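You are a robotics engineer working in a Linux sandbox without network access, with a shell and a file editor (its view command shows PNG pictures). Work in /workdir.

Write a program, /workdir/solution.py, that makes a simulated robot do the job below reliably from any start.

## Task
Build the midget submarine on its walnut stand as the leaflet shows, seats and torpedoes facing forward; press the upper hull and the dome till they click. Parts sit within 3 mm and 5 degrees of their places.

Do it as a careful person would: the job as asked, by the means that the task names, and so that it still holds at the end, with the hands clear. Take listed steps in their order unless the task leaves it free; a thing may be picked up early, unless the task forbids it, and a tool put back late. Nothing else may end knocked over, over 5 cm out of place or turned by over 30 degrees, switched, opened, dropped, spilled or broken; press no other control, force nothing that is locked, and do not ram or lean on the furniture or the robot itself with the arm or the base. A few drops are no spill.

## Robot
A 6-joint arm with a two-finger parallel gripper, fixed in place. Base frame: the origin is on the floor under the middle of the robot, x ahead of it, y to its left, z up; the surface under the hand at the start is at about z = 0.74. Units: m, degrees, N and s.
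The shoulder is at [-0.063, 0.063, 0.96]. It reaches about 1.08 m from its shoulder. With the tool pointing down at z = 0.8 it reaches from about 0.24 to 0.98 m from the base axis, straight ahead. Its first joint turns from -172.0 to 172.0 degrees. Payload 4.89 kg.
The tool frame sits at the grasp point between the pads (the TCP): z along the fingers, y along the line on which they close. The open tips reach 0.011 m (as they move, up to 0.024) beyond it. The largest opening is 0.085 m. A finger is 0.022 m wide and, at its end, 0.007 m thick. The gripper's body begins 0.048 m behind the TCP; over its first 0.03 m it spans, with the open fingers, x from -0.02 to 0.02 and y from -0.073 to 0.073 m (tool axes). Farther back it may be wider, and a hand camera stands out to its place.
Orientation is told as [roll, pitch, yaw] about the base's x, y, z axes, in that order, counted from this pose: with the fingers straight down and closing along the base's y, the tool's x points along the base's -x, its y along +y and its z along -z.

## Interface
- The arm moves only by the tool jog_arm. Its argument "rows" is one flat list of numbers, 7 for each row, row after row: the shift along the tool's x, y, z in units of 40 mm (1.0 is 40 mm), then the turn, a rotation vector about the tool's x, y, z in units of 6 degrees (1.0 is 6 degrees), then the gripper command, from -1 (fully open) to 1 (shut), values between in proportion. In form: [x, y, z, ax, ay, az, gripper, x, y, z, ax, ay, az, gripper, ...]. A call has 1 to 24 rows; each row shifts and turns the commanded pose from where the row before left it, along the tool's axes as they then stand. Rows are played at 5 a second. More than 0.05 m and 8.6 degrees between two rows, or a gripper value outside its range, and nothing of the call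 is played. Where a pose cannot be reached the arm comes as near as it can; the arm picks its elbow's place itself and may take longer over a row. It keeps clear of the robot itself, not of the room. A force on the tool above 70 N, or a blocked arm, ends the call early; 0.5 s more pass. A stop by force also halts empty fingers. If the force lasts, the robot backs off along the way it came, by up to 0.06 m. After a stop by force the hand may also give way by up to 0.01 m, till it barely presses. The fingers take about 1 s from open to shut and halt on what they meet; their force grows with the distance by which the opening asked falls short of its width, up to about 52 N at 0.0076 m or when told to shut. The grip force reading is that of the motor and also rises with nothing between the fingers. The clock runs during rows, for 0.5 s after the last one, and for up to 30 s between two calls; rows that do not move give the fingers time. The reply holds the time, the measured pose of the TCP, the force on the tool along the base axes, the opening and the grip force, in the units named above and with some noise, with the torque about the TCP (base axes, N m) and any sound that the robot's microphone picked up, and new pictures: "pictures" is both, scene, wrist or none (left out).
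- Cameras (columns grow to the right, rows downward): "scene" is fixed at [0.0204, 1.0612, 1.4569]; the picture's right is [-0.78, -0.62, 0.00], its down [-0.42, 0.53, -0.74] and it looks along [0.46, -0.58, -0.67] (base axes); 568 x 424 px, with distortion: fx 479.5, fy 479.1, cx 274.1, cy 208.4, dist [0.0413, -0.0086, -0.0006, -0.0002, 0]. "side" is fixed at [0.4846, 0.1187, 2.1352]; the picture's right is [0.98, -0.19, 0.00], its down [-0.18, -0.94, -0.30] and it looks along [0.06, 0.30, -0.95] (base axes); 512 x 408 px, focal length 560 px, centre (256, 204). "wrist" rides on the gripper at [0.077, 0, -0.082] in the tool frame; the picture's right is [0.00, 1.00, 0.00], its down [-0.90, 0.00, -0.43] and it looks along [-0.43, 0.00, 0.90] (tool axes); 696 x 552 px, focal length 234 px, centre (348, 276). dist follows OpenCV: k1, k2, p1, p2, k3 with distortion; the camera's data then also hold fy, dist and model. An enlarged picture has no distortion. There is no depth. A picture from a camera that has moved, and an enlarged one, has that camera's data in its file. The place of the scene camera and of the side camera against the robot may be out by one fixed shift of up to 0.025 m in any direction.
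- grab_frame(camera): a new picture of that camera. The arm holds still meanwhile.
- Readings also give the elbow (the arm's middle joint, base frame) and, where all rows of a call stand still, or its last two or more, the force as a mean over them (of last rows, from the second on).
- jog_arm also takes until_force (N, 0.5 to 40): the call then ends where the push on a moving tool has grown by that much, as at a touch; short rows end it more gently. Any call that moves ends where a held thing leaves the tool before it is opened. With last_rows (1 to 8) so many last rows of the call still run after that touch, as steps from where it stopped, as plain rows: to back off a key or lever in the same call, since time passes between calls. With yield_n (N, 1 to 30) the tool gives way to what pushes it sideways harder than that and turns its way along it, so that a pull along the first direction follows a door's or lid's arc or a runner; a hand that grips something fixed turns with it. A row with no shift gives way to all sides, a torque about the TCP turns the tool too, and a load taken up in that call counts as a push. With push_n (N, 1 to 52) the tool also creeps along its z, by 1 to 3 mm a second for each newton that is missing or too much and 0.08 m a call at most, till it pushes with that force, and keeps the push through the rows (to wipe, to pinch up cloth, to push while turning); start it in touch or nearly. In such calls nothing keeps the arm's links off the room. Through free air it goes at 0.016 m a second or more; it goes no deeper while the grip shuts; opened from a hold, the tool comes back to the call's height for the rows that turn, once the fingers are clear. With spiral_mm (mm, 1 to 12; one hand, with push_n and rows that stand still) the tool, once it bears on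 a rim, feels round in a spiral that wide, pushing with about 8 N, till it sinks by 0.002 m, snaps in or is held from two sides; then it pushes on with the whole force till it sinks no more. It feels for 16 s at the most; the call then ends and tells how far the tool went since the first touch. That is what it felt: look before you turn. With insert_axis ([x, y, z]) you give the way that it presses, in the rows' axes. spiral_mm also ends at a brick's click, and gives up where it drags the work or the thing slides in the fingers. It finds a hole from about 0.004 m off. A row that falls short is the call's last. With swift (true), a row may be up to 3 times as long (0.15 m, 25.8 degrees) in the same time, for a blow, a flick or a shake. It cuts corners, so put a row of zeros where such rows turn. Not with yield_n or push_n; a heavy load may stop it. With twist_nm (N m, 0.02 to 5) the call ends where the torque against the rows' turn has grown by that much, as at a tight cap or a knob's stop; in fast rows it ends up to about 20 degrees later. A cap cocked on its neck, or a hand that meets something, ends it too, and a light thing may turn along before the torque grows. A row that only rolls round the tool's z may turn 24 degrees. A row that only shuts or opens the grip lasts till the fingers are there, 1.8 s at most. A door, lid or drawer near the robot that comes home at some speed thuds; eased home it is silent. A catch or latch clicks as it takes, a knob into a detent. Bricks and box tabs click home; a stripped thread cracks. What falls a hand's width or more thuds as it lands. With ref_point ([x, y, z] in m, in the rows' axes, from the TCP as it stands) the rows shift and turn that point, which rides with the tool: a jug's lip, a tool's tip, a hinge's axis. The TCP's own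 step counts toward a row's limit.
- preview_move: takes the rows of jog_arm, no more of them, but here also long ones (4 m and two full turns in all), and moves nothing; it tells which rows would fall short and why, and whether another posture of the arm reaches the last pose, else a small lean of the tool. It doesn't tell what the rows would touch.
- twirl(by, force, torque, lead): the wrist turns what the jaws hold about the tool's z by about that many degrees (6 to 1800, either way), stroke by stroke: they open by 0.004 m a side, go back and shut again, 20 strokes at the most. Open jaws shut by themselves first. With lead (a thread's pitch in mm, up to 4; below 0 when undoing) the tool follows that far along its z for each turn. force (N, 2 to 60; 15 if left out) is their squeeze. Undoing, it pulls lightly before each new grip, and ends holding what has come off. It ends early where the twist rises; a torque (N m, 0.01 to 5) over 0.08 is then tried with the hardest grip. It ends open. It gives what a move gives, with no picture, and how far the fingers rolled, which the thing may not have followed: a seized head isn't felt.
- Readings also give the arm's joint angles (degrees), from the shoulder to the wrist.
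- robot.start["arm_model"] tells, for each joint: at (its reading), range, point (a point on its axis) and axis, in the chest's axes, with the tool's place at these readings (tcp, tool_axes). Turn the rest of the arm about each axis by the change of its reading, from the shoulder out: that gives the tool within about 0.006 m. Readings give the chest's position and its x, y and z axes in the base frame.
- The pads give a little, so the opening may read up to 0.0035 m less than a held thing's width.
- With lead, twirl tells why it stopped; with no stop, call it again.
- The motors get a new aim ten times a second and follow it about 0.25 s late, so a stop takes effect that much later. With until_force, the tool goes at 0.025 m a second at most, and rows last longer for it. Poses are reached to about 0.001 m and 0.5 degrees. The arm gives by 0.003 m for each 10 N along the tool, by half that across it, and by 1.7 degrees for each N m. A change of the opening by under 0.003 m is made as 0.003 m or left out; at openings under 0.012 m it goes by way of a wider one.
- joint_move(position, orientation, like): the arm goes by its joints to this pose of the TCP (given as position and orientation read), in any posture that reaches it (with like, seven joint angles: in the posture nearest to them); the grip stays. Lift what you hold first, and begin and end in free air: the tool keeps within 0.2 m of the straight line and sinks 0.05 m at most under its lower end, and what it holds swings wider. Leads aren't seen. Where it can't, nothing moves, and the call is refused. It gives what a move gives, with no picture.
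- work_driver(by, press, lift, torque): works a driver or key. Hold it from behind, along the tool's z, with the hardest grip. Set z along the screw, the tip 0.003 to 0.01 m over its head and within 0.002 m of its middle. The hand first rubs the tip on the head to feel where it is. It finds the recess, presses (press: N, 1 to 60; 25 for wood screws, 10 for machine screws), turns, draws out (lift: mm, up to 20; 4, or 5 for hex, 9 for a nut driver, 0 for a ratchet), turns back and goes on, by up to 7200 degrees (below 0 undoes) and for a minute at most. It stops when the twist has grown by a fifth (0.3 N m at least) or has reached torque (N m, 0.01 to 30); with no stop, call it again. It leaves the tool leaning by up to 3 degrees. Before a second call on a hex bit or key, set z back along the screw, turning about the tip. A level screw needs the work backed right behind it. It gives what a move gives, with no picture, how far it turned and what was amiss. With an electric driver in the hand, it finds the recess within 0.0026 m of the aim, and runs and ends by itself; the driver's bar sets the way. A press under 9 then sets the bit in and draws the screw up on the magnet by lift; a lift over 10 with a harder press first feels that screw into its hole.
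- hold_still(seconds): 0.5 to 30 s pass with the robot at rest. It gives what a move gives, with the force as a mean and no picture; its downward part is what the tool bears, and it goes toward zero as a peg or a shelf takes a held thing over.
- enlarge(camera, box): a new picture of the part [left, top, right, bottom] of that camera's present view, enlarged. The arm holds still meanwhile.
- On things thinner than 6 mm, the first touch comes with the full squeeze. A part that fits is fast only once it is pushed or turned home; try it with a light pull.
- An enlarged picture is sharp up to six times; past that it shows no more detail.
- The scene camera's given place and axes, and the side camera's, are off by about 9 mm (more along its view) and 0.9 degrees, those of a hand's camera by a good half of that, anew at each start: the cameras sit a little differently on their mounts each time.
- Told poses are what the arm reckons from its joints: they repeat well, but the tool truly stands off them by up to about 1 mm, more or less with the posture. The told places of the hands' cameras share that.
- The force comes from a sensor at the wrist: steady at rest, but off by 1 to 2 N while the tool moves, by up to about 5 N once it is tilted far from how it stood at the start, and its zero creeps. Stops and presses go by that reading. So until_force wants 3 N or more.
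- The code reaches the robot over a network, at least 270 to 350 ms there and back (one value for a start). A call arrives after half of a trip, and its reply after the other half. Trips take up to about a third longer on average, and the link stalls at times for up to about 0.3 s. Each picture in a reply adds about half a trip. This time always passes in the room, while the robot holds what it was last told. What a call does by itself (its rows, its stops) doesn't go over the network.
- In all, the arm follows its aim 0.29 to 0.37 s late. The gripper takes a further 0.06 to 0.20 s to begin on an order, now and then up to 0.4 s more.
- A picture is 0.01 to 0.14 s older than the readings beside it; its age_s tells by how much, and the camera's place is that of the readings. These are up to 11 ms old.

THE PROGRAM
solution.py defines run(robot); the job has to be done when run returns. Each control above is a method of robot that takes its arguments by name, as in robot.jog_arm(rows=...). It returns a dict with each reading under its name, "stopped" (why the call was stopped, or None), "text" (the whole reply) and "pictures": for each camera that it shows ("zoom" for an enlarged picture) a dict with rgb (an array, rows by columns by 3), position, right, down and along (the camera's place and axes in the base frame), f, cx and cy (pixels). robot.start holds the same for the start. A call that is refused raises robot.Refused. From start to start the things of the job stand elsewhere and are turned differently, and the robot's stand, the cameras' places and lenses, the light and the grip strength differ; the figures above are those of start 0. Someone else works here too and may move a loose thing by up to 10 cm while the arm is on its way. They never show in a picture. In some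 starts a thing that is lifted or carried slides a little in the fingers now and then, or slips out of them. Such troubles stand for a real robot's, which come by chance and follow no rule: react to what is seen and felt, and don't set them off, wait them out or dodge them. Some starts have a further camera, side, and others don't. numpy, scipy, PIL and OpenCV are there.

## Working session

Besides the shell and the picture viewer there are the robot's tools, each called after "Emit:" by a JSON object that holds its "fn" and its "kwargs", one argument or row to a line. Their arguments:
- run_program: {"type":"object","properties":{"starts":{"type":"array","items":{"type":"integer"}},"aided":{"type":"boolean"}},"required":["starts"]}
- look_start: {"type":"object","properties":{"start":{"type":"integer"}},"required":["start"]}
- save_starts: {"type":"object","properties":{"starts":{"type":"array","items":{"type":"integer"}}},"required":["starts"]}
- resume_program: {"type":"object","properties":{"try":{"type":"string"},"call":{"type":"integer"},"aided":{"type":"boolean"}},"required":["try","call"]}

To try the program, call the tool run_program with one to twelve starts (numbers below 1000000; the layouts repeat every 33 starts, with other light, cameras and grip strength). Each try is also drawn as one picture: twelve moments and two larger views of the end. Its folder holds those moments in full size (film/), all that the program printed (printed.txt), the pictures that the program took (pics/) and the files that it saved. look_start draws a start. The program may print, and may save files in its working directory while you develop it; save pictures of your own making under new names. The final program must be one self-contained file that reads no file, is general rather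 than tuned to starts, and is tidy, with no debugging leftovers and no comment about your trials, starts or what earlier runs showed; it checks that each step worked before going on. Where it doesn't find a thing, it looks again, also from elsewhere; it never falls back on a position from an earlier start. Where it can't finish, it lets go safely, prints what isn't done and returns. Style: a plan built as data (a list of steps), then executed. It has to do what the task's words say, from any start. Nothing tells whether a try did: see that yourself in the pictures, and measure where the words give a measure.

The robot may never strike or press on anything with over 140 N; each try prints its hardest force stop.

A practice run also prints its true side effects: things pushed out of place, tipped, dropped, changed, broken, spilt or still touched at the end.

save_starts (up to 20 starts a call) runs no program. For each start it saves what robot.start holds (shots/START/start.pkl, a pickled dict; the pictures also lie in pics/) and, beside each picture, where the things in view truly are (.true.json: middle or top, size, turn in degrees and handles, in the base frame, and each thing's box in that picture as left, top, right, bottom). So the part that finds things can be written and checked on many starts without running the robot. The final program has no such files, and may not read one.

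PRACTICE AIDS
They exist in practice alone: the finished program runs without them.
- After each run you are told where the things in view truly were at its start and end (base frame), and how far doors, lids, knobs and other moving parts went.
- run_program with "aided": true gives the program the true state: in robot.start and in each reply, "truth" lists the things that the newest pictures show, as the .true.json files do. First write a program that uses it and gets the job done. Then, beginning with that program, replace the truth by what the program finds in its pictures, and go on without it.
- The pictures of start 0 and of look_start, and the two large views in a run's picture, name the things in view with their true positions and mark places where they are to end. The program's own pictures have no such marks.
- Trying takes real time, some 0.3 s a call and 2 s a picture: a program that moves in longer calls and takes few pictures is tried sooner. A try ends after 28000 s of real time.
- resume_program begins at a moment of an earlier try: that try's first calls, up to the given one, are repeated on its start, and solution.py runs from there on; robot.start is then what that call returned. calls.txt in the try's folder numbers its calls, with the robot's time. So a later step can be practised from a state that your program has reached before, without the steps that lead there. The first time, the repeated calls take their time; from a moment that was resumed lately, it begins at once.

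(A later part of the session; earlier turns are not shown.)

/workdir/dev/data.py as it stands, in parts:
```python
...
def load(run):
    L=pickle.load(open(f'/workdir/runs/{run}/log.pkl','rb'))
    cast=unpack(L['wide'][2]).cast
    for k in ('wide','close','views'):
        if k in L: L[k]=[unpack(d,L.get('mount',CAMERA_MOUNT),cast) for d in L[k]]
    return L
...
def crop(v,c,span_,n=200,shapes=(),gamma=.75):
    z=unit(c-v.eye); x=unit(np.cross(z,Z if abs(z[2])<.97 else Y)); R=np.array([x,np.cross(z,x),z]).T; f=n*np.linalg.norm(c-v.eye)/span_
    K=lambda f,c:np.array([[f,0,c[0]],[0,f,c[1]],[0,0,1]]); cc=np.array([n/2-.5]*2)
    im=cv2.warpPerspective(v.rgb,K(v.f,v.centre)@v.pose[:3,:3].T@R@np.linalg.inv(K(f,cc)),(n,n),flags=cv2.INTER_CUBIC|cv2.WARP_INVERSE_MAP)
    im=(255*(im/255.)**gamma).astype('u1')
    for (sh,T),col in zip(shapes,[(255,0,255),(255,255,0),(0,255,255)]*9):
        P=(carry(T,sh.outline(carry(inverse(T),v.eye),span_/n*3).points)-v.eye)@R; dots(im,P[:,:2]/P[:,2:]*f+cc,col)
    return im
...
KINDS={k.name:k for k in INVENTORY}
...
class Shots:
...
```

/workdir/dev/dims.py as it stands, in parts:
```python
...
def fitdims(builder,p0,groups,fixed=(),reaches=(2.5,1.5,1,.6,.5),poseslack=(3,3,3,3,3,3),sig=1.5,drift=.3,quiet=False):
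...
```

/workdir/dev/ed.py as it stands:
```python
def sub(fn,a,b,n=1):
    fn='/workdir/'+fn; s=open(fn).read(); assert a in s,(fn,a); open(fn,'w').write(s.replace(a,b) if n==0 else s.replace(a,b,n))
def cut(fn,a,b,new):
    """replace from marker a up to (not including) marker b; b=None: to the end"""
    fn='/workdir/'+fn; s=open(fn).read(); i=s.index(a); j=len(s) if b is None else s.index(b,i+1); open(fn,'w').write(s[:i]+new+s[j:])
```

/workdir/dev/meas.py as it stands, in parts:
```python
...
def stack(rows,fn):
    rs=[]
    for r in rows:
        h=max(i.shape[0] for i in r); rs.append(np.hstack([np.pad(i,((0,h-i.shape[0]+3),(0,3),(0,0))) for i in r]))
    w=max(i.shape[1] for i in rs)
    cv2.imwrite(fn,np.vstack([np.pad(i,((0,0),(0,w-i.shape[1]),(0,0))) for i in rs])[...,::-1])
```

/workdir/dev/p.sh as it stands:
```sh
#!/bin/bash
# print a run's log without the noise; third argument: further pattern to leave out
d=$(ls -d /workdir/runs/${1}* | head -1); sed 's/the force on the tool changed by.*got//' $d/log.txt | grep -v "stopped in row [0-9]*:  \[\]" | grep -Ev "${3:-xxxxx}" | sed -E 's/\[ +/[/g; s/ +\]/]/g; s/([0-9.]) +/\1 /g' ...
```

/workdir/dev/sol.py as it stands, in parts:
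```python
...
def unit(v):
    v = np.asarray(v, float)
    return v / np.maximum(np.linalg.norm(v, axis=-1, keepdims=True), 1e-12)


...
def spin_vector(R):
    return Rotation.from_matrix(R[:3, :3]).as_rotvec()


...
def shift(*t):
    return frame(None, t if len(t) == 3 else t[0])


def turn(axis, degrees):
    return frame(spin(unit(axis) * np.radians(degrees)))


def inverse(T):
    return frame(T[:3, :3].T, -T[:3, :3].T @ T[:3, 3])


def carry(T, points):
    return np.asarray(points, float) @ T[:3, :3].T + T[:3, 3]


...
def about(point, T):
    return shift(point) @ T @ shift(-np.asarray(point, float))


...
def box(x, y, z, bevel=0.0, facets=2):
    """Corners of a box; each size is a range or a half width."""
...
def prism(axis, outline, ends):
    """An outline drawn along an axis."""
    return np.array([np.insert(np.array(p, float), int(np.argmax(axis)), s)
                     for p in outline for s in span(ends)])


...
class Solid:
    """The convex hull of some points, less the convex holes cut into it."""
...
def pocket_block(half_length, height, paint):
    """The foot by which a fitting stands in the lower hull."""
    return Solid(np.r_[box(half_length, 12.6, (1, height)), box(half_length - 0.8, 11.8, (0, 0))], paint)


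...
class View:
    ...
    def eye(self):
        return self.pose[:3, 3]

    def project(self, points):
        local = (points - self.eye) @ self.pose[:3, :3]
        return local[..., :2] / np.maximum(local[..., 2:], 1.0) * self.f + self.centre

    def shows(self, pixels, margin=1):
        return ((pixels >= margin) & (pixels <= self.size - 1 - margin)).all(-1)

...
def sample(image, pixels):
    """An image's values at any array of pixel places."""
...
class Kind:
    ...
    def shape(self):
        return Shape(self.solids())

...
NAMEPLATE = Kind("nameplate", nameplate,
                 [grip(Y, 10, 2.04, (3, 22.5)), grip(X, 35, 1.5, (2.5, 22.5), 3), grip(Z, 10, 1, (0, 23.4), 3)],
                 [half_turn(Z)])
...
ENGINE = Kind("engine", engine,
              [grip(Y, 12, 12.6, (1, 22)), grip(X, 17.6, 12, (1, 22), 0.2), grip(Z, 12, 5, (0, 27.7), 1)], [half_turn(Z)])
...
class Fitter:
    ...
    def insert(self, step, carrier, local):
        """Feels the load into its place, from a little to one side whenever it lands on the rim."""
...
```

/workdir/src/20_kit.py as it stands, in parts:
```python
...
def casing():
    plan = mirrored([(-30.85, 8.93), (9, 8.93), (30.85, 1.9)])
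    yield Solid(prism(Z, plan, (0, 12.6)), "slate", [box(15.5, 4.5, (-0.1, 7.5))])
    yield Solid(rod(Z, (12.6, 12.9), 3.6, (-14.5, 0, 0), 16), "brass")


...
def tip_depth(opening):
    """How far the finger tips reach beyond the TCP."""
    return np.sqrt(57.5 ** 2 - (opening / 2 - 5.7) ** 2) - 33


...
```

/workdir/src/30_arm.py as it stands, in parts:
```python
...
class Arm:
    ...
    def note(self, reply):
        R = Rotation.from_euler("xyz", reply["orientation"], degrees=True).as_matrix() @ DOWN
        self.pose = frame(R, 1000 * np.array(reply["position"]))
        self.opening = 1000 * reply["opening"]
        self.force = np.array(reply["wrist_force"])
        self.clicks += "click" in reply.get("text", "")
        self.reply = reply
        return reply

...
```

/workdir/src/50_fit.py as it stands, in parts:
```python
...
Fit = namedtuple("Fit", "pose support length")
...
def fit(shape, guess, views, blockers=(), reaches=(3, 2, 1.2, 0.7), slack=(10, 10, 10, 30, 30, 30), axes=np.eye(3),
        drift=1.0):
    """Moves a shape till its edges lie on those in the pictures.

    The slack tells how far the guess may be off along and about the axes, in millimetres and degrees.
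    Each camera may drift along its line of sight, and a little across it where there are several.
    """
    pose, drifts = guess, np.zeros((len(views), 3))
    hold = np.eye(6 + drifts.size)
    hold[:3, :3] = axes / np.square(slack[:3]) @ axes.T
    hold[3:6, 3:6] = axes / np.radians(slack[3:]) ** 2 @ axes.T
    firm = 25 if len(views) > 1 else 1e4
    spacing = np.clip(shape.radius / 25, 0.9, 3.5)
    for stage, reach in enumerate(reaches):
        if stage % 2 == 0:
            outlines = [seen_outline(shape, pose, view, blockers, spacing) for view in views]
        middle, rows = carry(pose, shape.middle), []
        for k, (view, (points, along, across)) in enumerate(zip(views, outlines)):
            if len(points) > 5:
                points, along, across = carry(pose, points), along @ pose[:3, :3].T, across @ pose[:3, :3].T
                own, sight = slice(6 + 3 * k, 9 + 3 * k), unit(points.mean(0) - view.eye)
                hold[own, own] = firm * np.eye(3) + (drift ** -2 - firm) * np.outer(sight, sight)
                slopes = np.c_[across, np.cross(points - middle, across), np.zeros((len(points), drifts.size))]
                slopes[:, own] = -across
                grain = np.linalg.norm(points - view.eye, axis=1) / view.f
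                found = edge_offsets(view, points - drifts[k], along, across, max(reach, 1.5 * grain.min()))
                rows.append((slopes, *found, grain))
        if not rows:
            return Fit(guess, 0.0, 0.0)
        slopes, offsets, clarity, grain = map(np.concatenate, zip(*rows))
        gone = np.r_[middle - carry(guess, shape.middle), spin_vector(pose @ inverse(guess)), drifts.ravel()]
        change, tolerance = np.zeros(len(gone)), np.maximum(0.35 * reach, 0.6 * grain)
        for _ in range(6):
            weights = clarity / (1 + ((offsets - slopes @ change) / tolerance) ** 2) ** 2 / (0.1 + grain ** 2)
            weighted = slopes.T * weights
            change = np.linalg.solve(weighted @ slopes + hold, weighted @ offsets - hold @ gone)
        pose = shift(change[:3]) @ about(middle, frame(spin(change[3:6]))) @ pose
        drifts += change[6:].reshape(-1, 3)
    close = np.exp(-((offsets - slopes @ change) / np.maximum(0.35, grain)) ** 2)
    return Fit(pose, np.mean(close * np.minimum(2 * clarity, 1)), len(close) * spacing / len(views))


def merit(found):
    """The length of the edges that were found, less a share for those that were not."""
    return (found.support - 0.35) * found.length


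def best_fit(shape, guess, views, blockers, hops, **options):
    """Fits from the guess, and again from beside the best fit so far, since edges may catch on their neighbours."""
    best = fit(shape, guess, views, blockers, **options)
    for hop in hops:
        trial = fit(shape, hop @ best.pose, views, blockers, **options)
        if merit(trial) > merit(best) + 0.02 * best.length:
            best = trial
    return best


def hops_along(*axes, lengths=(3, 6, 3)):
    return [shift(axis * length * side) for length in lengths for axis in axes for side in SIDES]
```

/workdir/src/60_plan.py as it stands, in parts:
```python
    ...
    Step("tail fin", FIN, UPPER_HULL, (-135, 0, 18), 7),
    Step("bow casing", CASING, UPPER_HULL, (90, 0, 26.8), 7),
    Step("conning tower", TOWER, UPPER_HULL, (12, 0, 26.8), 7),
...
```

View /tmp/a.png

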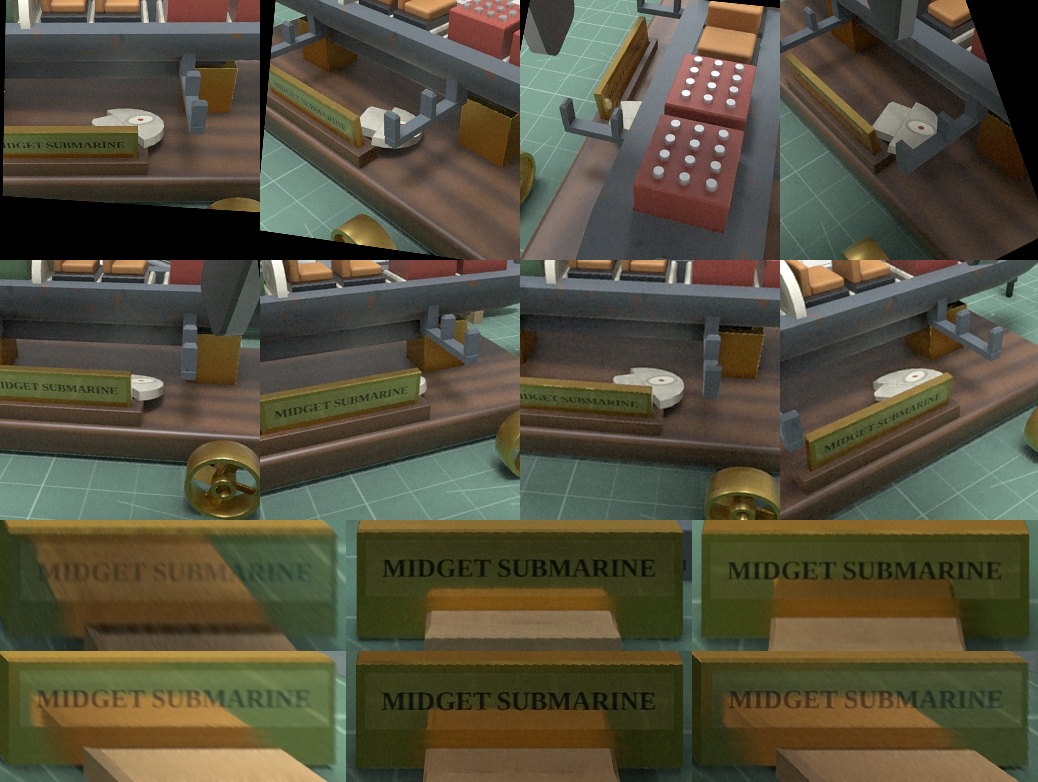

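```bash
cd /workdir/dev; cat > t4.py <<'E'
from data import *
row=[]
for run in ('026_start9','026_start1','026_start0','026_start7'):
  S=Shots(run); fs=[f for f in S.fits if f['kind']=='nameplate' and f['name']=='measure']; T=fs[0]['pose']; k=0
  best=[]
  for n in S.meta:
    if n>64: break
    v=S[n]; e=carry(inverse(T),v.eye)
    if e[1]>0 and v.shows(v.project(carry(T,NAMEPLATE.outermost))).all(): best.append((unit(e)[1]*v.f/np.linalg.norm(e),n,T))
  for f in fs[1:]:
    for n in f['views']:
      v=S[n]; e=carry(inverse(f['pose']),v.eye); 
      if (e@inverse(f['pose'])[:3,:3]@0*np.eye(3) if 0 else (v.eye-f['pose'][:3,3])@unit([1,1,0]))>0: best.append((abs(unit(e)[1])*v.f/np.linalg.norm(e),n,f['pose']))
  for _,n,T in sorted(best,key=lambda b:-b[0])[:1]:
    v=S[n]; side=np.sign(carry(inverse(T),v.eye)[1]); x,z=np.meshgrid(np.arange(-37,37,74/346)*-side,np.arange(26,-2,-74/346))
    row.append(sample(v.rgb,v.project(carry(T,np.stack([x,0*x+side*2.04,z],-1))))); print(run,n,side,unit(carry(inverse(T),v.eye)))
cv2.imwrite('/tmp/a.png',np.hstack(row)[...,::-1])
E
python t4.py; cd ..; grep -h "^    measure" runs/026*/log.txt | sed -E 's/^ +measure ([a-z ]+) #.*sup ([0-9.]+) len ([0-9]+)/\1,\2/' | python -c "
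import sys,collections,numpy as np
d=collections.defaultdict(list)
for l in sys.stdin: k,v=l.strip().split(','); d[k].append(float(v))
for k,v in d.items(): print(k,len(v),np.percentile(v,[0,10,50,100]).round(2))"
```

```text
026_start9 6 1.0 [-0.64  0.41  0.65]
026_start1 710 1.0 [0.25 0.35 0.9 ]
026_start0 137 1.0 [0.33 0.69 0.64]
026_start7 301 1.0 [-0.23  0.57  0.79]
stand 45 [0.61 0.66 0.75 0.88]
nameplate 31 [0.57 0.76 0.88 0.99]
lower hull 33 [0.72 0.75 0.82 0.87]
motor 15 [0.67 0.73 0.81 0.84]
engine 9 [0.61 0.61 0.63 0.71]
battery 19 [0.64 0.65 0.74 0.79]
seat 18 [0.58 0.62 0.66 0.71]
bulkhead 18 [0.84 0.85 0.89 0.98]
upper hull 6 [0.66 0.68 0.7  0.77]
tail fin 3 [0.72 0.73 0.76 0.79]
bow casing 8 [0.74 0.75 0.77 0.84]
```

View /tmp/a.png

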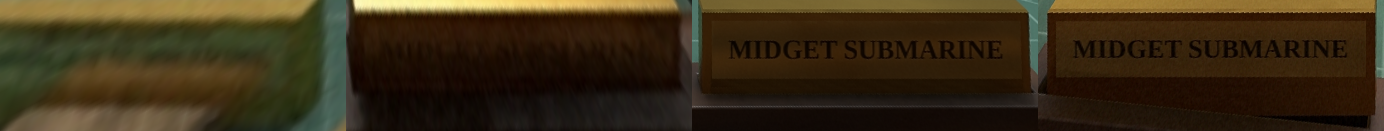

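```bash
cd /workdir; python - <<'E'
import sys; sys.path.insert(0,'dev')
from ed import *
sub('src/50_fit.py','''        drift=1.0):''','''        drift=1.0, pivot=None, blind=np.zeros(3)):''')
sub('src/50_fit.py','''    The slack tells how far the guess may be off along and about the axes, in millimetres and degrees.
    Each camera may drift along its line of sight, and a little across it where there are several.
    """
    pose, drifts = guess, np.zeros((len(views), 3))''','''    The slack tells how far the guess may be off along the axes and about them at the pivot, in millimetres
    and degrees. Each camera may drift along its line of sight, and a little across it where there are
    several. Edges that only tell the place along the blind direction do not count as support.
    """
    pose, drifts, pivot = guess, np.zeros((len(views), 3)), shape.middle if pivot is None else pivot''')
sub('src/50_fit.py','middle, rows = carry(pose, shape.middle), []','middle, rows = carry(pose, pivot), []')
sub('src/50_fit.py','middle - carry(guess, shape.middle)','middle - carry(guess, pivot)')
sub('src/50_fit.py','''    return Fit(pose, np.mean(close * np.minimum(2 * clarity, 1)), len(close) * spacing / len(views))''',
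'''    counts = 1.001 - (slopes[:, :3] @ blind) ** 2
    return Fit(pose, np.average(close * np.minimum(2 * clarity, 1), weights=counts), counts.sum() * spacing / len(views))''')
sub('src/50_fit.py','''        if merit(trial) > merit(best) + 0.02 * best.length:''','''        if trial.support > best.support and merit(trial) > merit(best) + 0.02 * best.length:''')
sub('src/30_arm.py','''self.clicks += "click" in reply.get("text", "")''','''self.clicks += any(sound in str(reply.get("heard")) for sound in ("snap", "click"))''')
sub('src/60_plan.py','(90, 0, 26.8)','(92.9, 0, 26.8)')
sub('src/20_kit.py','box(15.5, 4.5, (-0.1, 7.5))','box((-18.4, 12.6), 4.5, (-0.1, 7.5))')
E
./build.sh; cd dev; cat > t5.py <<'E'
from data import *
def hyp(kind,guess,v):
    tool=v.tool; axes=tool[:3,:3]; y=axes[:,1]; down=unit(-Z+y*y[2]); ax=np.array([np.cross(y,down),y,down]).T
    pivot=carry(inverse(guess)@tool,(0,0,tip_depth(v.opening)-5))
    a=fit(kind.shape,guess,[v],(),(2.5,1.5,1,.6),(.5,.5,.1,.1,.5,.1),axes,blind=y)
    hops=hops_along(down)+[about(carry(guess,pivot),turn(y,d)) for d in (5,-5,12,-12)]
    b=best_fit(kind.shape,guess,[v],(),hops*2,slack=(.03,.3,8,.3,10,.3),axes=ax,drift=.3,pivot=pivot,blind=y)
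    return a,b,ax,pivot
out=[]
rng=np.random.default_rng(int(sys.argv[1]))
for run in sys.argv[2:]:
    S=Shots(run); last=None
    for f in S.fits:
        if f['name']=='load' and last!='load2':
            v=S[f['views'][0]]; v.screens.pop(); k=KINDS[f['kind']]; g=f['guess']
            a,b,ax,pivot=hyp(k,g,v); P=carry(g,pivot)
            def d(T,ref): return np.r_[(carry(T,pivot)-carry(ref,pivot))@ax[:,[0,2]],np.degrees(spin_vector(T@inverse(ref))@ax[:,1])]
            rec=dict(run=run,n=v.n,kind=k.name,a=(d(a.pose,g),a.support,a.length),b=(d(b.pose,g),b.support,b.length))
            s,r=rng.choice([1.5,3,6]),rng.choice([0,0,3,-3,8,-8])*(.4 if k.shape.radius>60 else 1)
            g2=shift(-s*ax[:,2])@about(P,turn(ax[:,1],r))@g; a,b,_,_=hyp(k,g2,v)
            rec.update(s=(s,r),a2=(d(a.pose,g),a.support,a.length),b2=(d(b.pose,g),b.support,b.length),move=d(a.pose,g2)); out.append(rec)
        last='load2' if f['name']=='load' or (last=='load2' and f['name']=='sight') else None
pickle.dump(out,open(f'/tmp/l{sys.argv[1]}.pkl','wb'))
E
time (OMP_NUM_THREADS=1 python t5.py 0 026_start1 026_start7 026_start23 025_start5 & OMP_NUM_THREADS=1 python t5.py 1 026_start9 026_start0 026_start13; wait); cat > t6.py <<'E'
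import pickle,numpy as np
R=sum((pickle.load(open(f'/tmp/l{k}.pkl','rb')) for k in (0,1)),[])
f=lambda h:'%4.1f %4.1f %5.1f %.2f'%(*h[0],h[1])
for r in sorted(R,key=lambda r:r['kind']): print('%-6s %3d'%(r['kind'][:6],r['n']),f(r['a']),'|',f(r['b']),'|| %.0f %2.0f'%r['s'],'mv %4.1f %.2f'%(r['move'][0],r['a2'][1]),'|',f(r['b2']))
E
python t6.py
```

```text
batter 199 -0.4 -0.0  -0.6 0.90 | -0.0 -0.5  -0.7 0.91 || 2  8 mv -0.4 0.53 |  0.2 -0.8  -0.7 0.91
batter 224 -0.1 -0.0  -0.3 0.91 | -0.0 -0.2  -0.4 0.91 || 3 -8 mv -0.0 0.38 | -0.4  0.3  -0.4 0.91
batter 243  0.3  0.0   0.2 0.93 |  0.0  0.4   0.3 0.93 || 6  3 mv  0.0 0.34 |  0.3  0.0   0.3 0.92
batter 270  0.0 -0.0  -0.3 0.90 |  0.0 -0.0  -0.3 0.91 || 3 -8 mv  0.2 0.38 | -0.4  0.5  -0.3 0.90
batter 185 -0.2 -0.0  -0.2 0.93 | -0.0 -0.2  -0.2 0.92 || 2  0 mv  1.0 0.92 |  0.0 -0.2  -0.2 0.93
batter 209  1.9  0.1   0.0 0.93 | -0.0  2.4   0.1 0.94 || 6  3 mv -0.4 0.35 |  0.3  2.1   0.1 0.93
batter 327  0.2  0.0  -0.0 0.82 | -0.0  0.3  -0.0 0.82 || 2  8 mv  0.0 0.66 |  0.2 -0.0  -0.1 0.82
batter 249  0.1  0.0  -0.0 0.91 | -0.0  0.2  -0.0 0.91 || 2  3 mv  0.7 0.48 |  0.1  0.1   0.0 0.91
batter 273  0.1 -0.1  -0.1 0.90 |  0.0  0.1  -1.2 0.91 || 6  0 mv  0.8 0.88 |  0.1 -0.3  -0.9 0.91
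bow ca 429  0.1  0.0   0.2 0.69 | -0.0 -0.2   1.8 0.84 || 3 -8 mv  0.7 0.47 |  0.4 -0.6   2.1 0.86
bow ca 497  0.2 -0.0  -0.2 0.72 |  0.1  0.3  -1.5 0.64 || 3  0 mv  1.2 0.55 |  0.4 -0.1  -1.2 0.64
bow ca 603  0.3 -0.0  -0.1 0.69 |  0.1  0.3  -1.3 0.65 || 6  8 mv -0.1 0.07 |  0.9 -0.7  -0.6 0.62
bow ca 726  0.4  0.0   0.2 0.65 |  0.1  0.2   1.5 0.87 || 6  0 mv -0.1 0.04 |  0.4 -0.1   1.7 0.88
bow ca 839  0.3 -0.0  -0.2 0.70 |  0.1  0.5  -1.9 0.61 || 2 -8 mv -0.3 0.39 |  0.1  0.5  -2.0 0.59
bulkhe 298 -0.4 -0.0  -0.4 0.88 | -0.0 -0.5  -0.9 0.88 || 3 -3 mv  2.0 0.79 | -0.1 -0.3  -0.8 0.88
bulkhe 323 -0.3  0.0  -0.5 0.92 | -0.0 -0.3  -0.9 0.92 || 3 -8 mv  0.7 0.33 | -0.4  0.2  -0.7 0.93
bulkhe 357 -0.4 -0.0  -0.1 0.95 | -0.0 -0.5  -0.3 0.94 || 6  8 mv  0.9 0.54 |  0.3 -0.9  -0.5 0.94
bulkhe 383  0.2  0.0  -0.1 0.95 |  0.0  0.3   0.0 0.95 || 6  3 mv  1.7 0.32 |  0.3 -0.1  -0.1 0.96
bulkhe 405 -0.1  0.0  -0.3 0.94 | -0.0 -0.1  -0.5 0.95 || 2  0 mv  1.2 0.94 |  0.0 -0.1  -0.5 0.95
bulkhe 431 -0.0 -0.0  -0.2 0.92 | -0.0  0.0  -0.5 0.93 || 6  8 mv  0.2 0.17 |  0.9 -0.6  -1.1 0.92
bulkhe 350  0.3 -0.1  -0.2 0.92 |  0.0  0.6   0.0 0.92 || 3  0 mv  1.8 0.91 |  0.0  0.6   0.0 0.92
bulkhe 378 -0.1 -0.0   0.0 0.88 |  0.0 -0.1  -0.0 0.87 || 2  8 mv -1.4 0.40 |  0.2 -0.4  -0.0 0.89
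bulkhe 392  0.1 -0.1   0.7 0.89 |  0.0 -0.2   1.5 0.90 || 2  0 mv -0.3 0.89 | -0.0 -0.3   1.5 0.90
bulkhe 406  0.1 -0.1   0.0 0.93 |  0.0 -0.2   0.1 0.94 || 3  3 mv -0.7 0.80 |  0.2  0.1  -0.1 0.93
bulkhe 432  0.2 -0.3   0.6 0.90 |  0.0 -0.6   1.7 0.90 || 2 -8 mv  0.8 0.65 | -0.3 -1.1   2.2 0.88
engine 176 -0.1  0.0  -0.1 0.66 | -0.0 -0.1  -0.0 0.64 || 2  0 mv  0.8 0.54 | -0.1  0.1  -0.1 0.63
engine 214  0.0  0.0   0.3 0.56 | -0.0  0.1   1.0 0.53 || 2 -3 mv  0.4 0.39 | -0.1  0.2   2.1 0.58
engine 156 -0.3 -0.0  -0.2 0.68 | -0.0 -0.3  -0.2 0.66 || 6 -8 mv  0.4 0.41 |  0.3 -6.2 -10.9 0.47
engine 223  0.1  0.0  -0.0 0.59 | -0.0 -0.1   1.8 0.64 || 2  0 mv  1.0 0.61 | -0.1 -0.1   1.8 0.63
lower   97  0.0  0.0   0.1 0.63 | -0.0  0.1   0.1 0.64 || 3  0 mv  2.0 0.57 | -0.0  0.1   0.1 0.65
lower  148 -0.0 -0.0   0.1 0.56 | -0.0 -0.0   0.1 0.57 || 2  3 mv  1.0 0.47 |  0.1 -0.1   0.1 0.58
lower   93 -0.2 -0.0   0.1 0.60 | -0.0 -0.2   0.1 0.62 || 6 -3 mv  0.2 0.24 | -0.3  0.2   0.1 0.60
lower  148  0.0  0.0  -0.0 0.72 | -0.0  0.0  -0.0 0.72 || 6  0 mv  0.5 0.12 |  0.0  0.0  -0.0 0.71
lower   96  0.3  0.1  -0.1 0.71 | -0.0  0.5  -0.1 0.70 || 2  3 mv  0.4 0.40 |  0.1  0.4  -0.1 0.70
motor  150 -0.1 -0.1   0.1 0.63 | -0.0 -0.4   6.7 0.71 || 2  0 mv  1.1 0.53 | -0.2 -0.4   6.5 0.72
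motor  187 -0.2  0.0  -0.2 0.76 | -0.0 -4.5  13.1 0.85 || 3 -3 mv  1.9 0.74 | -0.1 -0.1  -0.9 0.75
motor  131 -0.1 -0.0  -0.3 0.86 |  0.0 -0.1  -1.3 0.89 || 2  0 mv  1.0 0.82 |  0.0 -0.1  -1.3 0.89
motor  195  1.8  0.1  -0.2 0.82 |  0.0 -1.0  13.6 0.85 || 3  8 mv  0.8 0.38 | -0.3 -0.6  13.9 0.85
namepl  71  0.1 -0.0  -0.2 0.94 |  0.0  0.0  -0.6 0.95 || 6 -3 mv  0.0 0.03 |  0.3 -0.3  -0.4 0.95
namepl  72 -0.0 -0.0  -0.1 0.98 | -0.0 -0.0  -0.4 0.91 || 2 -3 mv -0.3 0.36 |  0.1 -0.1  -0.3 0.90
namepl 245  0.1  0.0  -0.1 0.98 | -0.0  0.1  -0.2 0.89 || 2  0 mv  0.5 0.56 |  0.0  0.1  -0.2 0.89
namepl 309 -0.1 -0.0  -0.0 0.93 |  0.0 -0.2  -0.2 0.90 || 3  3 mv -0.0 0.02 |  0.2 -0.4  -0.0 0.93
namepl  72  0.1  0.0  -0.0 0.83 |  0.0 -0.1  -0.4 0.90 || 3  0 mv  0.3 0.03 |  0.3 -0.5  -0.2 0.98
namepl  72 -0.1 -0.0  -0.0 0.69 |  0.0 -0.5  -0.4 0.98 || 2  0 mv  0.4 0.70 |  0.0 -0.5  -0.4 0.98
namepl  71 -0.1 -0.0  -0.0 0.86 | -0.0 -0.3  -0.2 0.97 || 3 -3 mv  0.1 0.44 | -0.1 -0.1  -0.3 0.97
namepl 122  0.0  0.0  -0.0 0.69 |  0.0 -0.3  -0.5 0.86 || 6 -3 mv  0.1 0.03 |  0.2 -0.6  -0.4 0.99
namepl  72  0.2  0.0  -0.1 0.97 |  0.0  0.2  -0.5 0.89 || 6 -8 mv -0.1 0.38 |  0.3 -0.3  -0.2 0.95
seat   247  0.1  0.0  -0.5 0.61 | -0.0  0.2  -1.4 0.68 || 3 -3 mv  1.9 0.60 | -0.1  0.2  -1.7 0.67
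seat   273 -0.1 -0.0  -0.2 0.75 | -0.0 -0.1  -0.4 0.76 || 6  8 mv -1.1 0.13 |  0.1 18.8  76.5 0.64
seat   293 -0.1  0.0  -0.2 0.77 |  0.0  0.3   8.3 0.70 || 6 -8 mv -0.5 0.24 | -0.8  0.9  -0.3 0.77
seat   307 -0.2 -0.0  -0.1 0.50 | -0.0 -0.2  -0.6 0.50 || 3  8 mv  1.1 0.44 | -0.0 -0.2  -0.5 0.49
seat   332 -0.2 -0.0   0.2 0.77 | -0.0 -0.3   0.3 0.76 || 6 -3 mv -0.6 0.23 | -0.4  0.2   0.4 0.77
seat   355 -0.1  0.0  -1.3 0.74 | -0.0 -0.2  -3.1 0.80 || 2  3 mv -0.2 0.43 |  0.2 -0.6  -3.1 0.80
seat   380 -0.5 -0.0   0.1 0.66 | -0.0 -0.5  -0.5 0.63 || 3 -3 mv  0.3 0.39 | -0.4 -0.2   0.4 0.67
seat   301 -0.0  0.0   0.1 0.69 | -0.0  0.1   0.1 0.71 || 3  3 mv  0.5 0.21 |  0.1 -0.1   0.1 0.70
seat   327 -0.3 -0.0   0.1 0.61 | -0.0 -0.4  -0.1 0.62 || 6  0 mv  1.1 0.31 | -1.5 -2.8  14.5 0.48
tail f 406  0.3  0.0   0.2 0.63 |  0.0  0.4   0.8 0.65 || 6  0 mv  0.1 0.02 |  0.5 -0.2   0.8 0.67
upper  359  0.1  0.0   0.0 0.67 |  0.0 -0.2   0.2 0.64 || 2  3 mv  0.1 0.25 |  0.1 -0.0   0.2 0.62
upper  407 -0.1  0.0   0.1 0.63 | -0.0 -0.1   0.1 0.61 || 6  0 mv -0.2 0.22 | -0.0 -0.1   0.1 0.60
real	0m31.967s
user	1m0.558s
sys	0m0.477s
```

```bash
cd /workdir; dev/p.sh 026_start0 190 "checkpoint" | grep -A8 "TAKE motor"; cd dev; cat > t4.py <<'E'
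from data import *
ims=[]
for run,ns in (('026_start0',(195,)),('025_start5',(187,293)),('026_start1',(150,429,176))):
    S=Shots(run)
    for f in S.fits:
        if f['name']=='load' and f['views'][0] in ns:
            v=S[f['views'][0]]; k=KINDS[f['kind']]; c=carry(f['guess'],k.shape.middle); ims.append(crop(v,c,k.shape.radius*2.4,340,[(k.shape,f['guess'])]))
cv2.imwrite('/tmp/a.png',np.vstack([np.hstack(ims[:3]),np.hstack(ims[3:])])[...,::-1])
E
python t4.py
```

```text
TAKE motor final 1 cost 0.1 w 21.1 open 31/27 tilt 0>0 tip [0. -0. 14.] axis [-1. -0. 0.] #188 t=358
    sight motor #190: t[-0.09 -0.09 0.] r[0. -0. 0.02] sup 0.82 len 280
    held: op 20.7 f 40.9
    load #195 t[-0.09 -1.74 -0.07] r[0.25 -0.05 0.03] 0.77/252 | t[-0.09 -0.23 -2.41] r[-0.11 -0.23 0.16] 0.70/248 |
    sight lower hull #196: t[0.03 -0.62 -0.02] r[-0. 0. 0.04] sup 0.84 len 381
  in t[-0.09 -0.38 1.57] r[0.28 0.23 0.06] #202
  press 9 0.1:6 0.1:8 0.1:4 0.0:0
  seated t[-0.02 -0.38 1.57] r[0.28 0.13 0.06]
    measure lower hull #212: t[-0.15 0.45 -0.72] r[-0.04 0.12 0.11] sup 0.82 len 556
```

View /tmp/a.png

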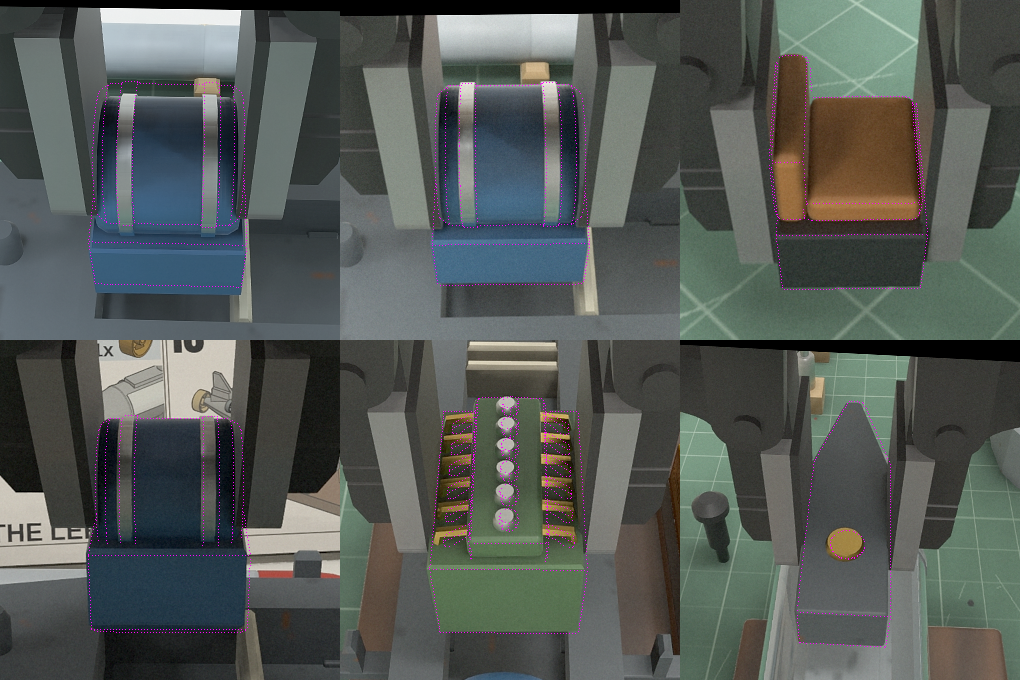

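```bash
cd /workdir/dev; cat dims.py | head -60; cat > t4.py <<'E'
from data import *
cases=[]
for run in ('026_start0','026_start1','026_start9','025_start5'):
    S=Shots(run)
    for f in S.fits:
        if f['kind']=='engine' and f['name'] in('load','measure'):
            vs=[S[n] for n in f['views']]
            if f['name']=='load': vs[0].screens.pop()
            cases.append((f['pose'],vs,[(KINDS[n].shape,p) for n,p in f.get('bench',[]) if n=='lower hull']))
c=cases[0]; ims=[crop(v,carry(c[0],(0,0,18)),48,380,[(ENGINE.shape,c[0])]) for c in (cases[0],cases[3]) for v in c[1]]
cv2.imwrite('/tmp/a.png',np.hstack(ims[:3])[...,::-1]); pickle.dump(cases,open('/tmp/eng.pkl','wb'))
E
python t4.py
```

```text
"""fit model dimensions: groups = [(pose, views, blockers)]"""
from data import *
def allpts(solids): return np.concatenate([b.points for s in solids for b in [s]+s.holes])
def fitdims(builder,p0,groups,fixed=(),reaches=(2.5,1.5,1,.6,.5),poseslack=(3,3,3,3,3,3),sig=1.5,drift=.3,quiet=False):
    names=[n for n in p0 if n not in fixed]; p=dict(p0); poses=[g[0] for g in groups]; nv=sum(len(g[1]) for g in groups); dr=np.zeros((nv,3)); N=len(names); G=len(groups)
    for reach in reaches:
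        sh=Shape(builder(**p)); P=allpts(sh.solids); dP=np.array([(allpts(list(builder(**{**p,n:p[n]+.01})))-P)/.01 for n in names]).reshape(N,-1,3)
        a,b=sh.lines[:2]; ia,ib=[np.array([np.linalg.norm(P-q,axis=1).argmin() for q in e]) for e in (a,b)]
        rows=[]; vi=0
        for gi,(_,views,bl) in enumerate(groups):
            T=poses[gi]; mid=carry(T,sh.middle)
            for v in views:
                o=sh.outline(carry(inverse(T),v.eye),np.clip(sh.radius/60,.5,1.5)); W=carry(T,o.points); seen=v.shows(v.project(W),4)
                seen[seen]=~hidden(W[seen],v.eye,[*v.screens,*bl]); q,al,ac=[x[seen] for x in o]; W=W[seen]
                if len(q)>5:
                    s=np.clip(np.einsum('plk,lk->pl',q[:,None]-a,b-a)/np.sum((b-a)**2,1),0,1); k=np.linalg.norm(a+s[...,None]*(b-a)-q[:,None],axis=2).argmin(1); s=s[np.arange(len(q)),k]
                    J=np.zeros((len(q),N+6*G+3*nv)); J[:,:N]=np.einsum('npk,pk->pn',dP[:,ia[k]]*(1-s)[:,None]+dP[:,ib[k]]*s[:,None],ac)
                    al,ac=al@T[:3,:3].T,ac@T[:3,:3].T; J[:,N+6*gi:N+6*gi+6]=np.c_[ac,np.cross(W-mid,ac)]; J[:,N+6*G+3*vi:N+6*G+3*vi+3]=-ac
                    gr=np.linalg.norm(W-v.eye,axis=1)/v.f; rows.append((J,*edge_offsets(v,W-dr[vi],al,ac,max(reach,1.5*gr.min())),gr))
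                vi+=1
        J,off,cl,gr=map(np.concatenate,zip(*rows))
        sl=np.r_[[sig]*N,np.tile(np.r_[poseslack[:3],np.radians(poseslack[3:])],G),[drift]*(3*nv)]; H=np.diag(20/sl**2)
        gone=np.r_[[p[n]-p0[n] for n in names],np.concatenate([np.r_[carry(T,sh.middle)-carry(g[0],sh.middle),spin_vector(T@inverse(g[0]))] for T,g in zip(poses,groups)]),dr.ravel()]
        x=np.zeros(len(gone)); tol=np.maximum(.35*reach,.6*gr)
        for _ in range(8):
            w=cl/(1+((off-J@x)/tol)**2)**2/(.02+gr**2); A=(J.T*w)@J+H; x=np.linalg.solve(A,(J.T*w)@off-H@gone)
        for i,n in enumerate(names): p[n]+=x[i]
        for gi in range(G): d=x[N+6*gi:N+6*gi+6]; poses[gi]=shift(d[:3])@about(carry(poses[gi],sh.middle),frame(spin(d[3:])))@poses[gi]
        dr+=x[N+6*G:].reshape(-1,3)
    sd=np.sqrt(np.diag(np.linalg.inv(A))*20)
    print(builder.__name__,' '.join('%s=%.2f(%.2f)'%(n,p[n],sd[i]) for i,n in enumerate(names)),'sup %.2f'%np.mean(np.exp(-((off-J@x)/np.maximum(.35,gr))**2)*np.minimum(2*cl,1)),'drift rms',dr.std(0).round(2))
    return p,poses,dr,Shape(builder(**p))
```

View /tmp/a.png

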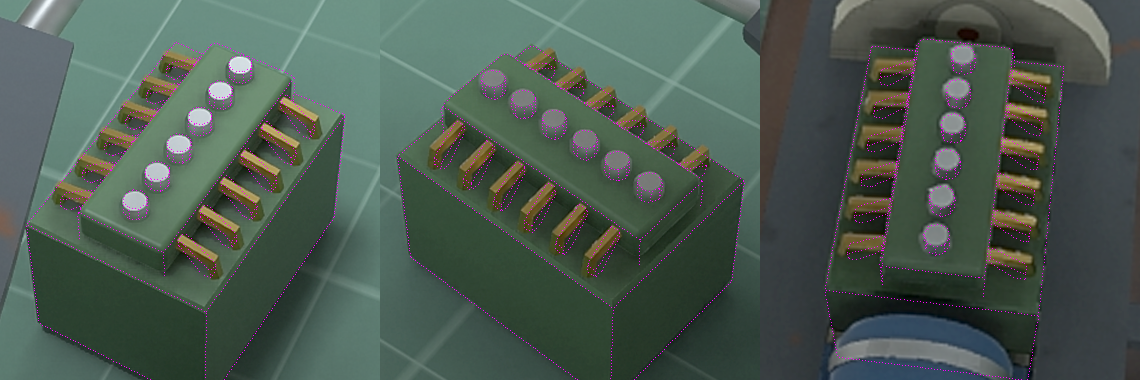

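```bash
cd /workdir/dev; cat > t4.py <<'E'
from dims import *
cases=pickle.load(open('/tmp/eng.pkl','rb'))
def eng(h,hx,hy,top,cap,cr,y1,z0,z1,t,w,leg):
    yield pocket_block(17.6, h, "green")
    yield Solid(box(hx, hy, (20, top), 1), "green")
    for x in np.arange(-12.5, 13, 5):
        yield Solid(rod(Z, (top, cap), cr, (x, 0, 0), 8), "steel")
        for side in SIDES:
            yield Solid(prism(X, np.array([(hy,z0),(hy,z0-t),(y1,z1),(y1,z1-t)])*(side,1),(x-w,x+w)),"brass")
            yield Solid(box((x-w,x+w),((y1-leg)*side,y1*side),(h,z1-t)),"brass")
p=dict(h=22.3,hx=16.3,hy=6.24,top=27.7,cap=29.8,cr=1.47,y1=11.2,z0=26.9,z1=25,t=1.2,w=.65,leg=1.2)
for _ in range(2): p,poses,dr,sh=fitdims(eng,p,cases[:9],reaches=(1,.7,.5,.5))
print(np.round([fit(sh,c[0],c[1],c[2]).support for c in cases],2)); print(np.round([fit(ENGINE.shape,c[0],c[1],c[2]).support for c in cases],2))
E
python t4.py
```

```text
eng h=22.02(0.14) hx=16.23(0.06) hy=6.17(0.03) top=27.36(0.14) cap=29.42(0.14) cr=1.52(0.03) y1=11.17(0.05) z0=26.46(0.14) z1=25.70(0.14) t=1.42(0.07) w=0.52(0.02) leg=0.96(0.08) sup 0.73 drift rms [0.1  0.08 0.08]
eng h=22.01(0.14) hx=16.23(0.06) hy=6.18(0.03) top=27.35(0.14) cap=29.41(0.14) cr=1.52(0.03) y1=11.17(0.05) z0=26.45(0.14) z1=25.69(0.14) t=1.42(0.07) w=0.51(0.02) leg=0.96(0.08) sup 0.72 drift rms [0.1  0.08 0.08]
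[0.78 0.8  0.81 0.63 0.71 0.81 0.75 0.64 0.72 0.83 0.82 0.65 0.74 0.77 0.76]
[0.66 0.66 0.71 0.59 0.63 0.65 0.66 0.6  0.61 0.67 0.71 0.6  0.69 0.65 0.69]
```

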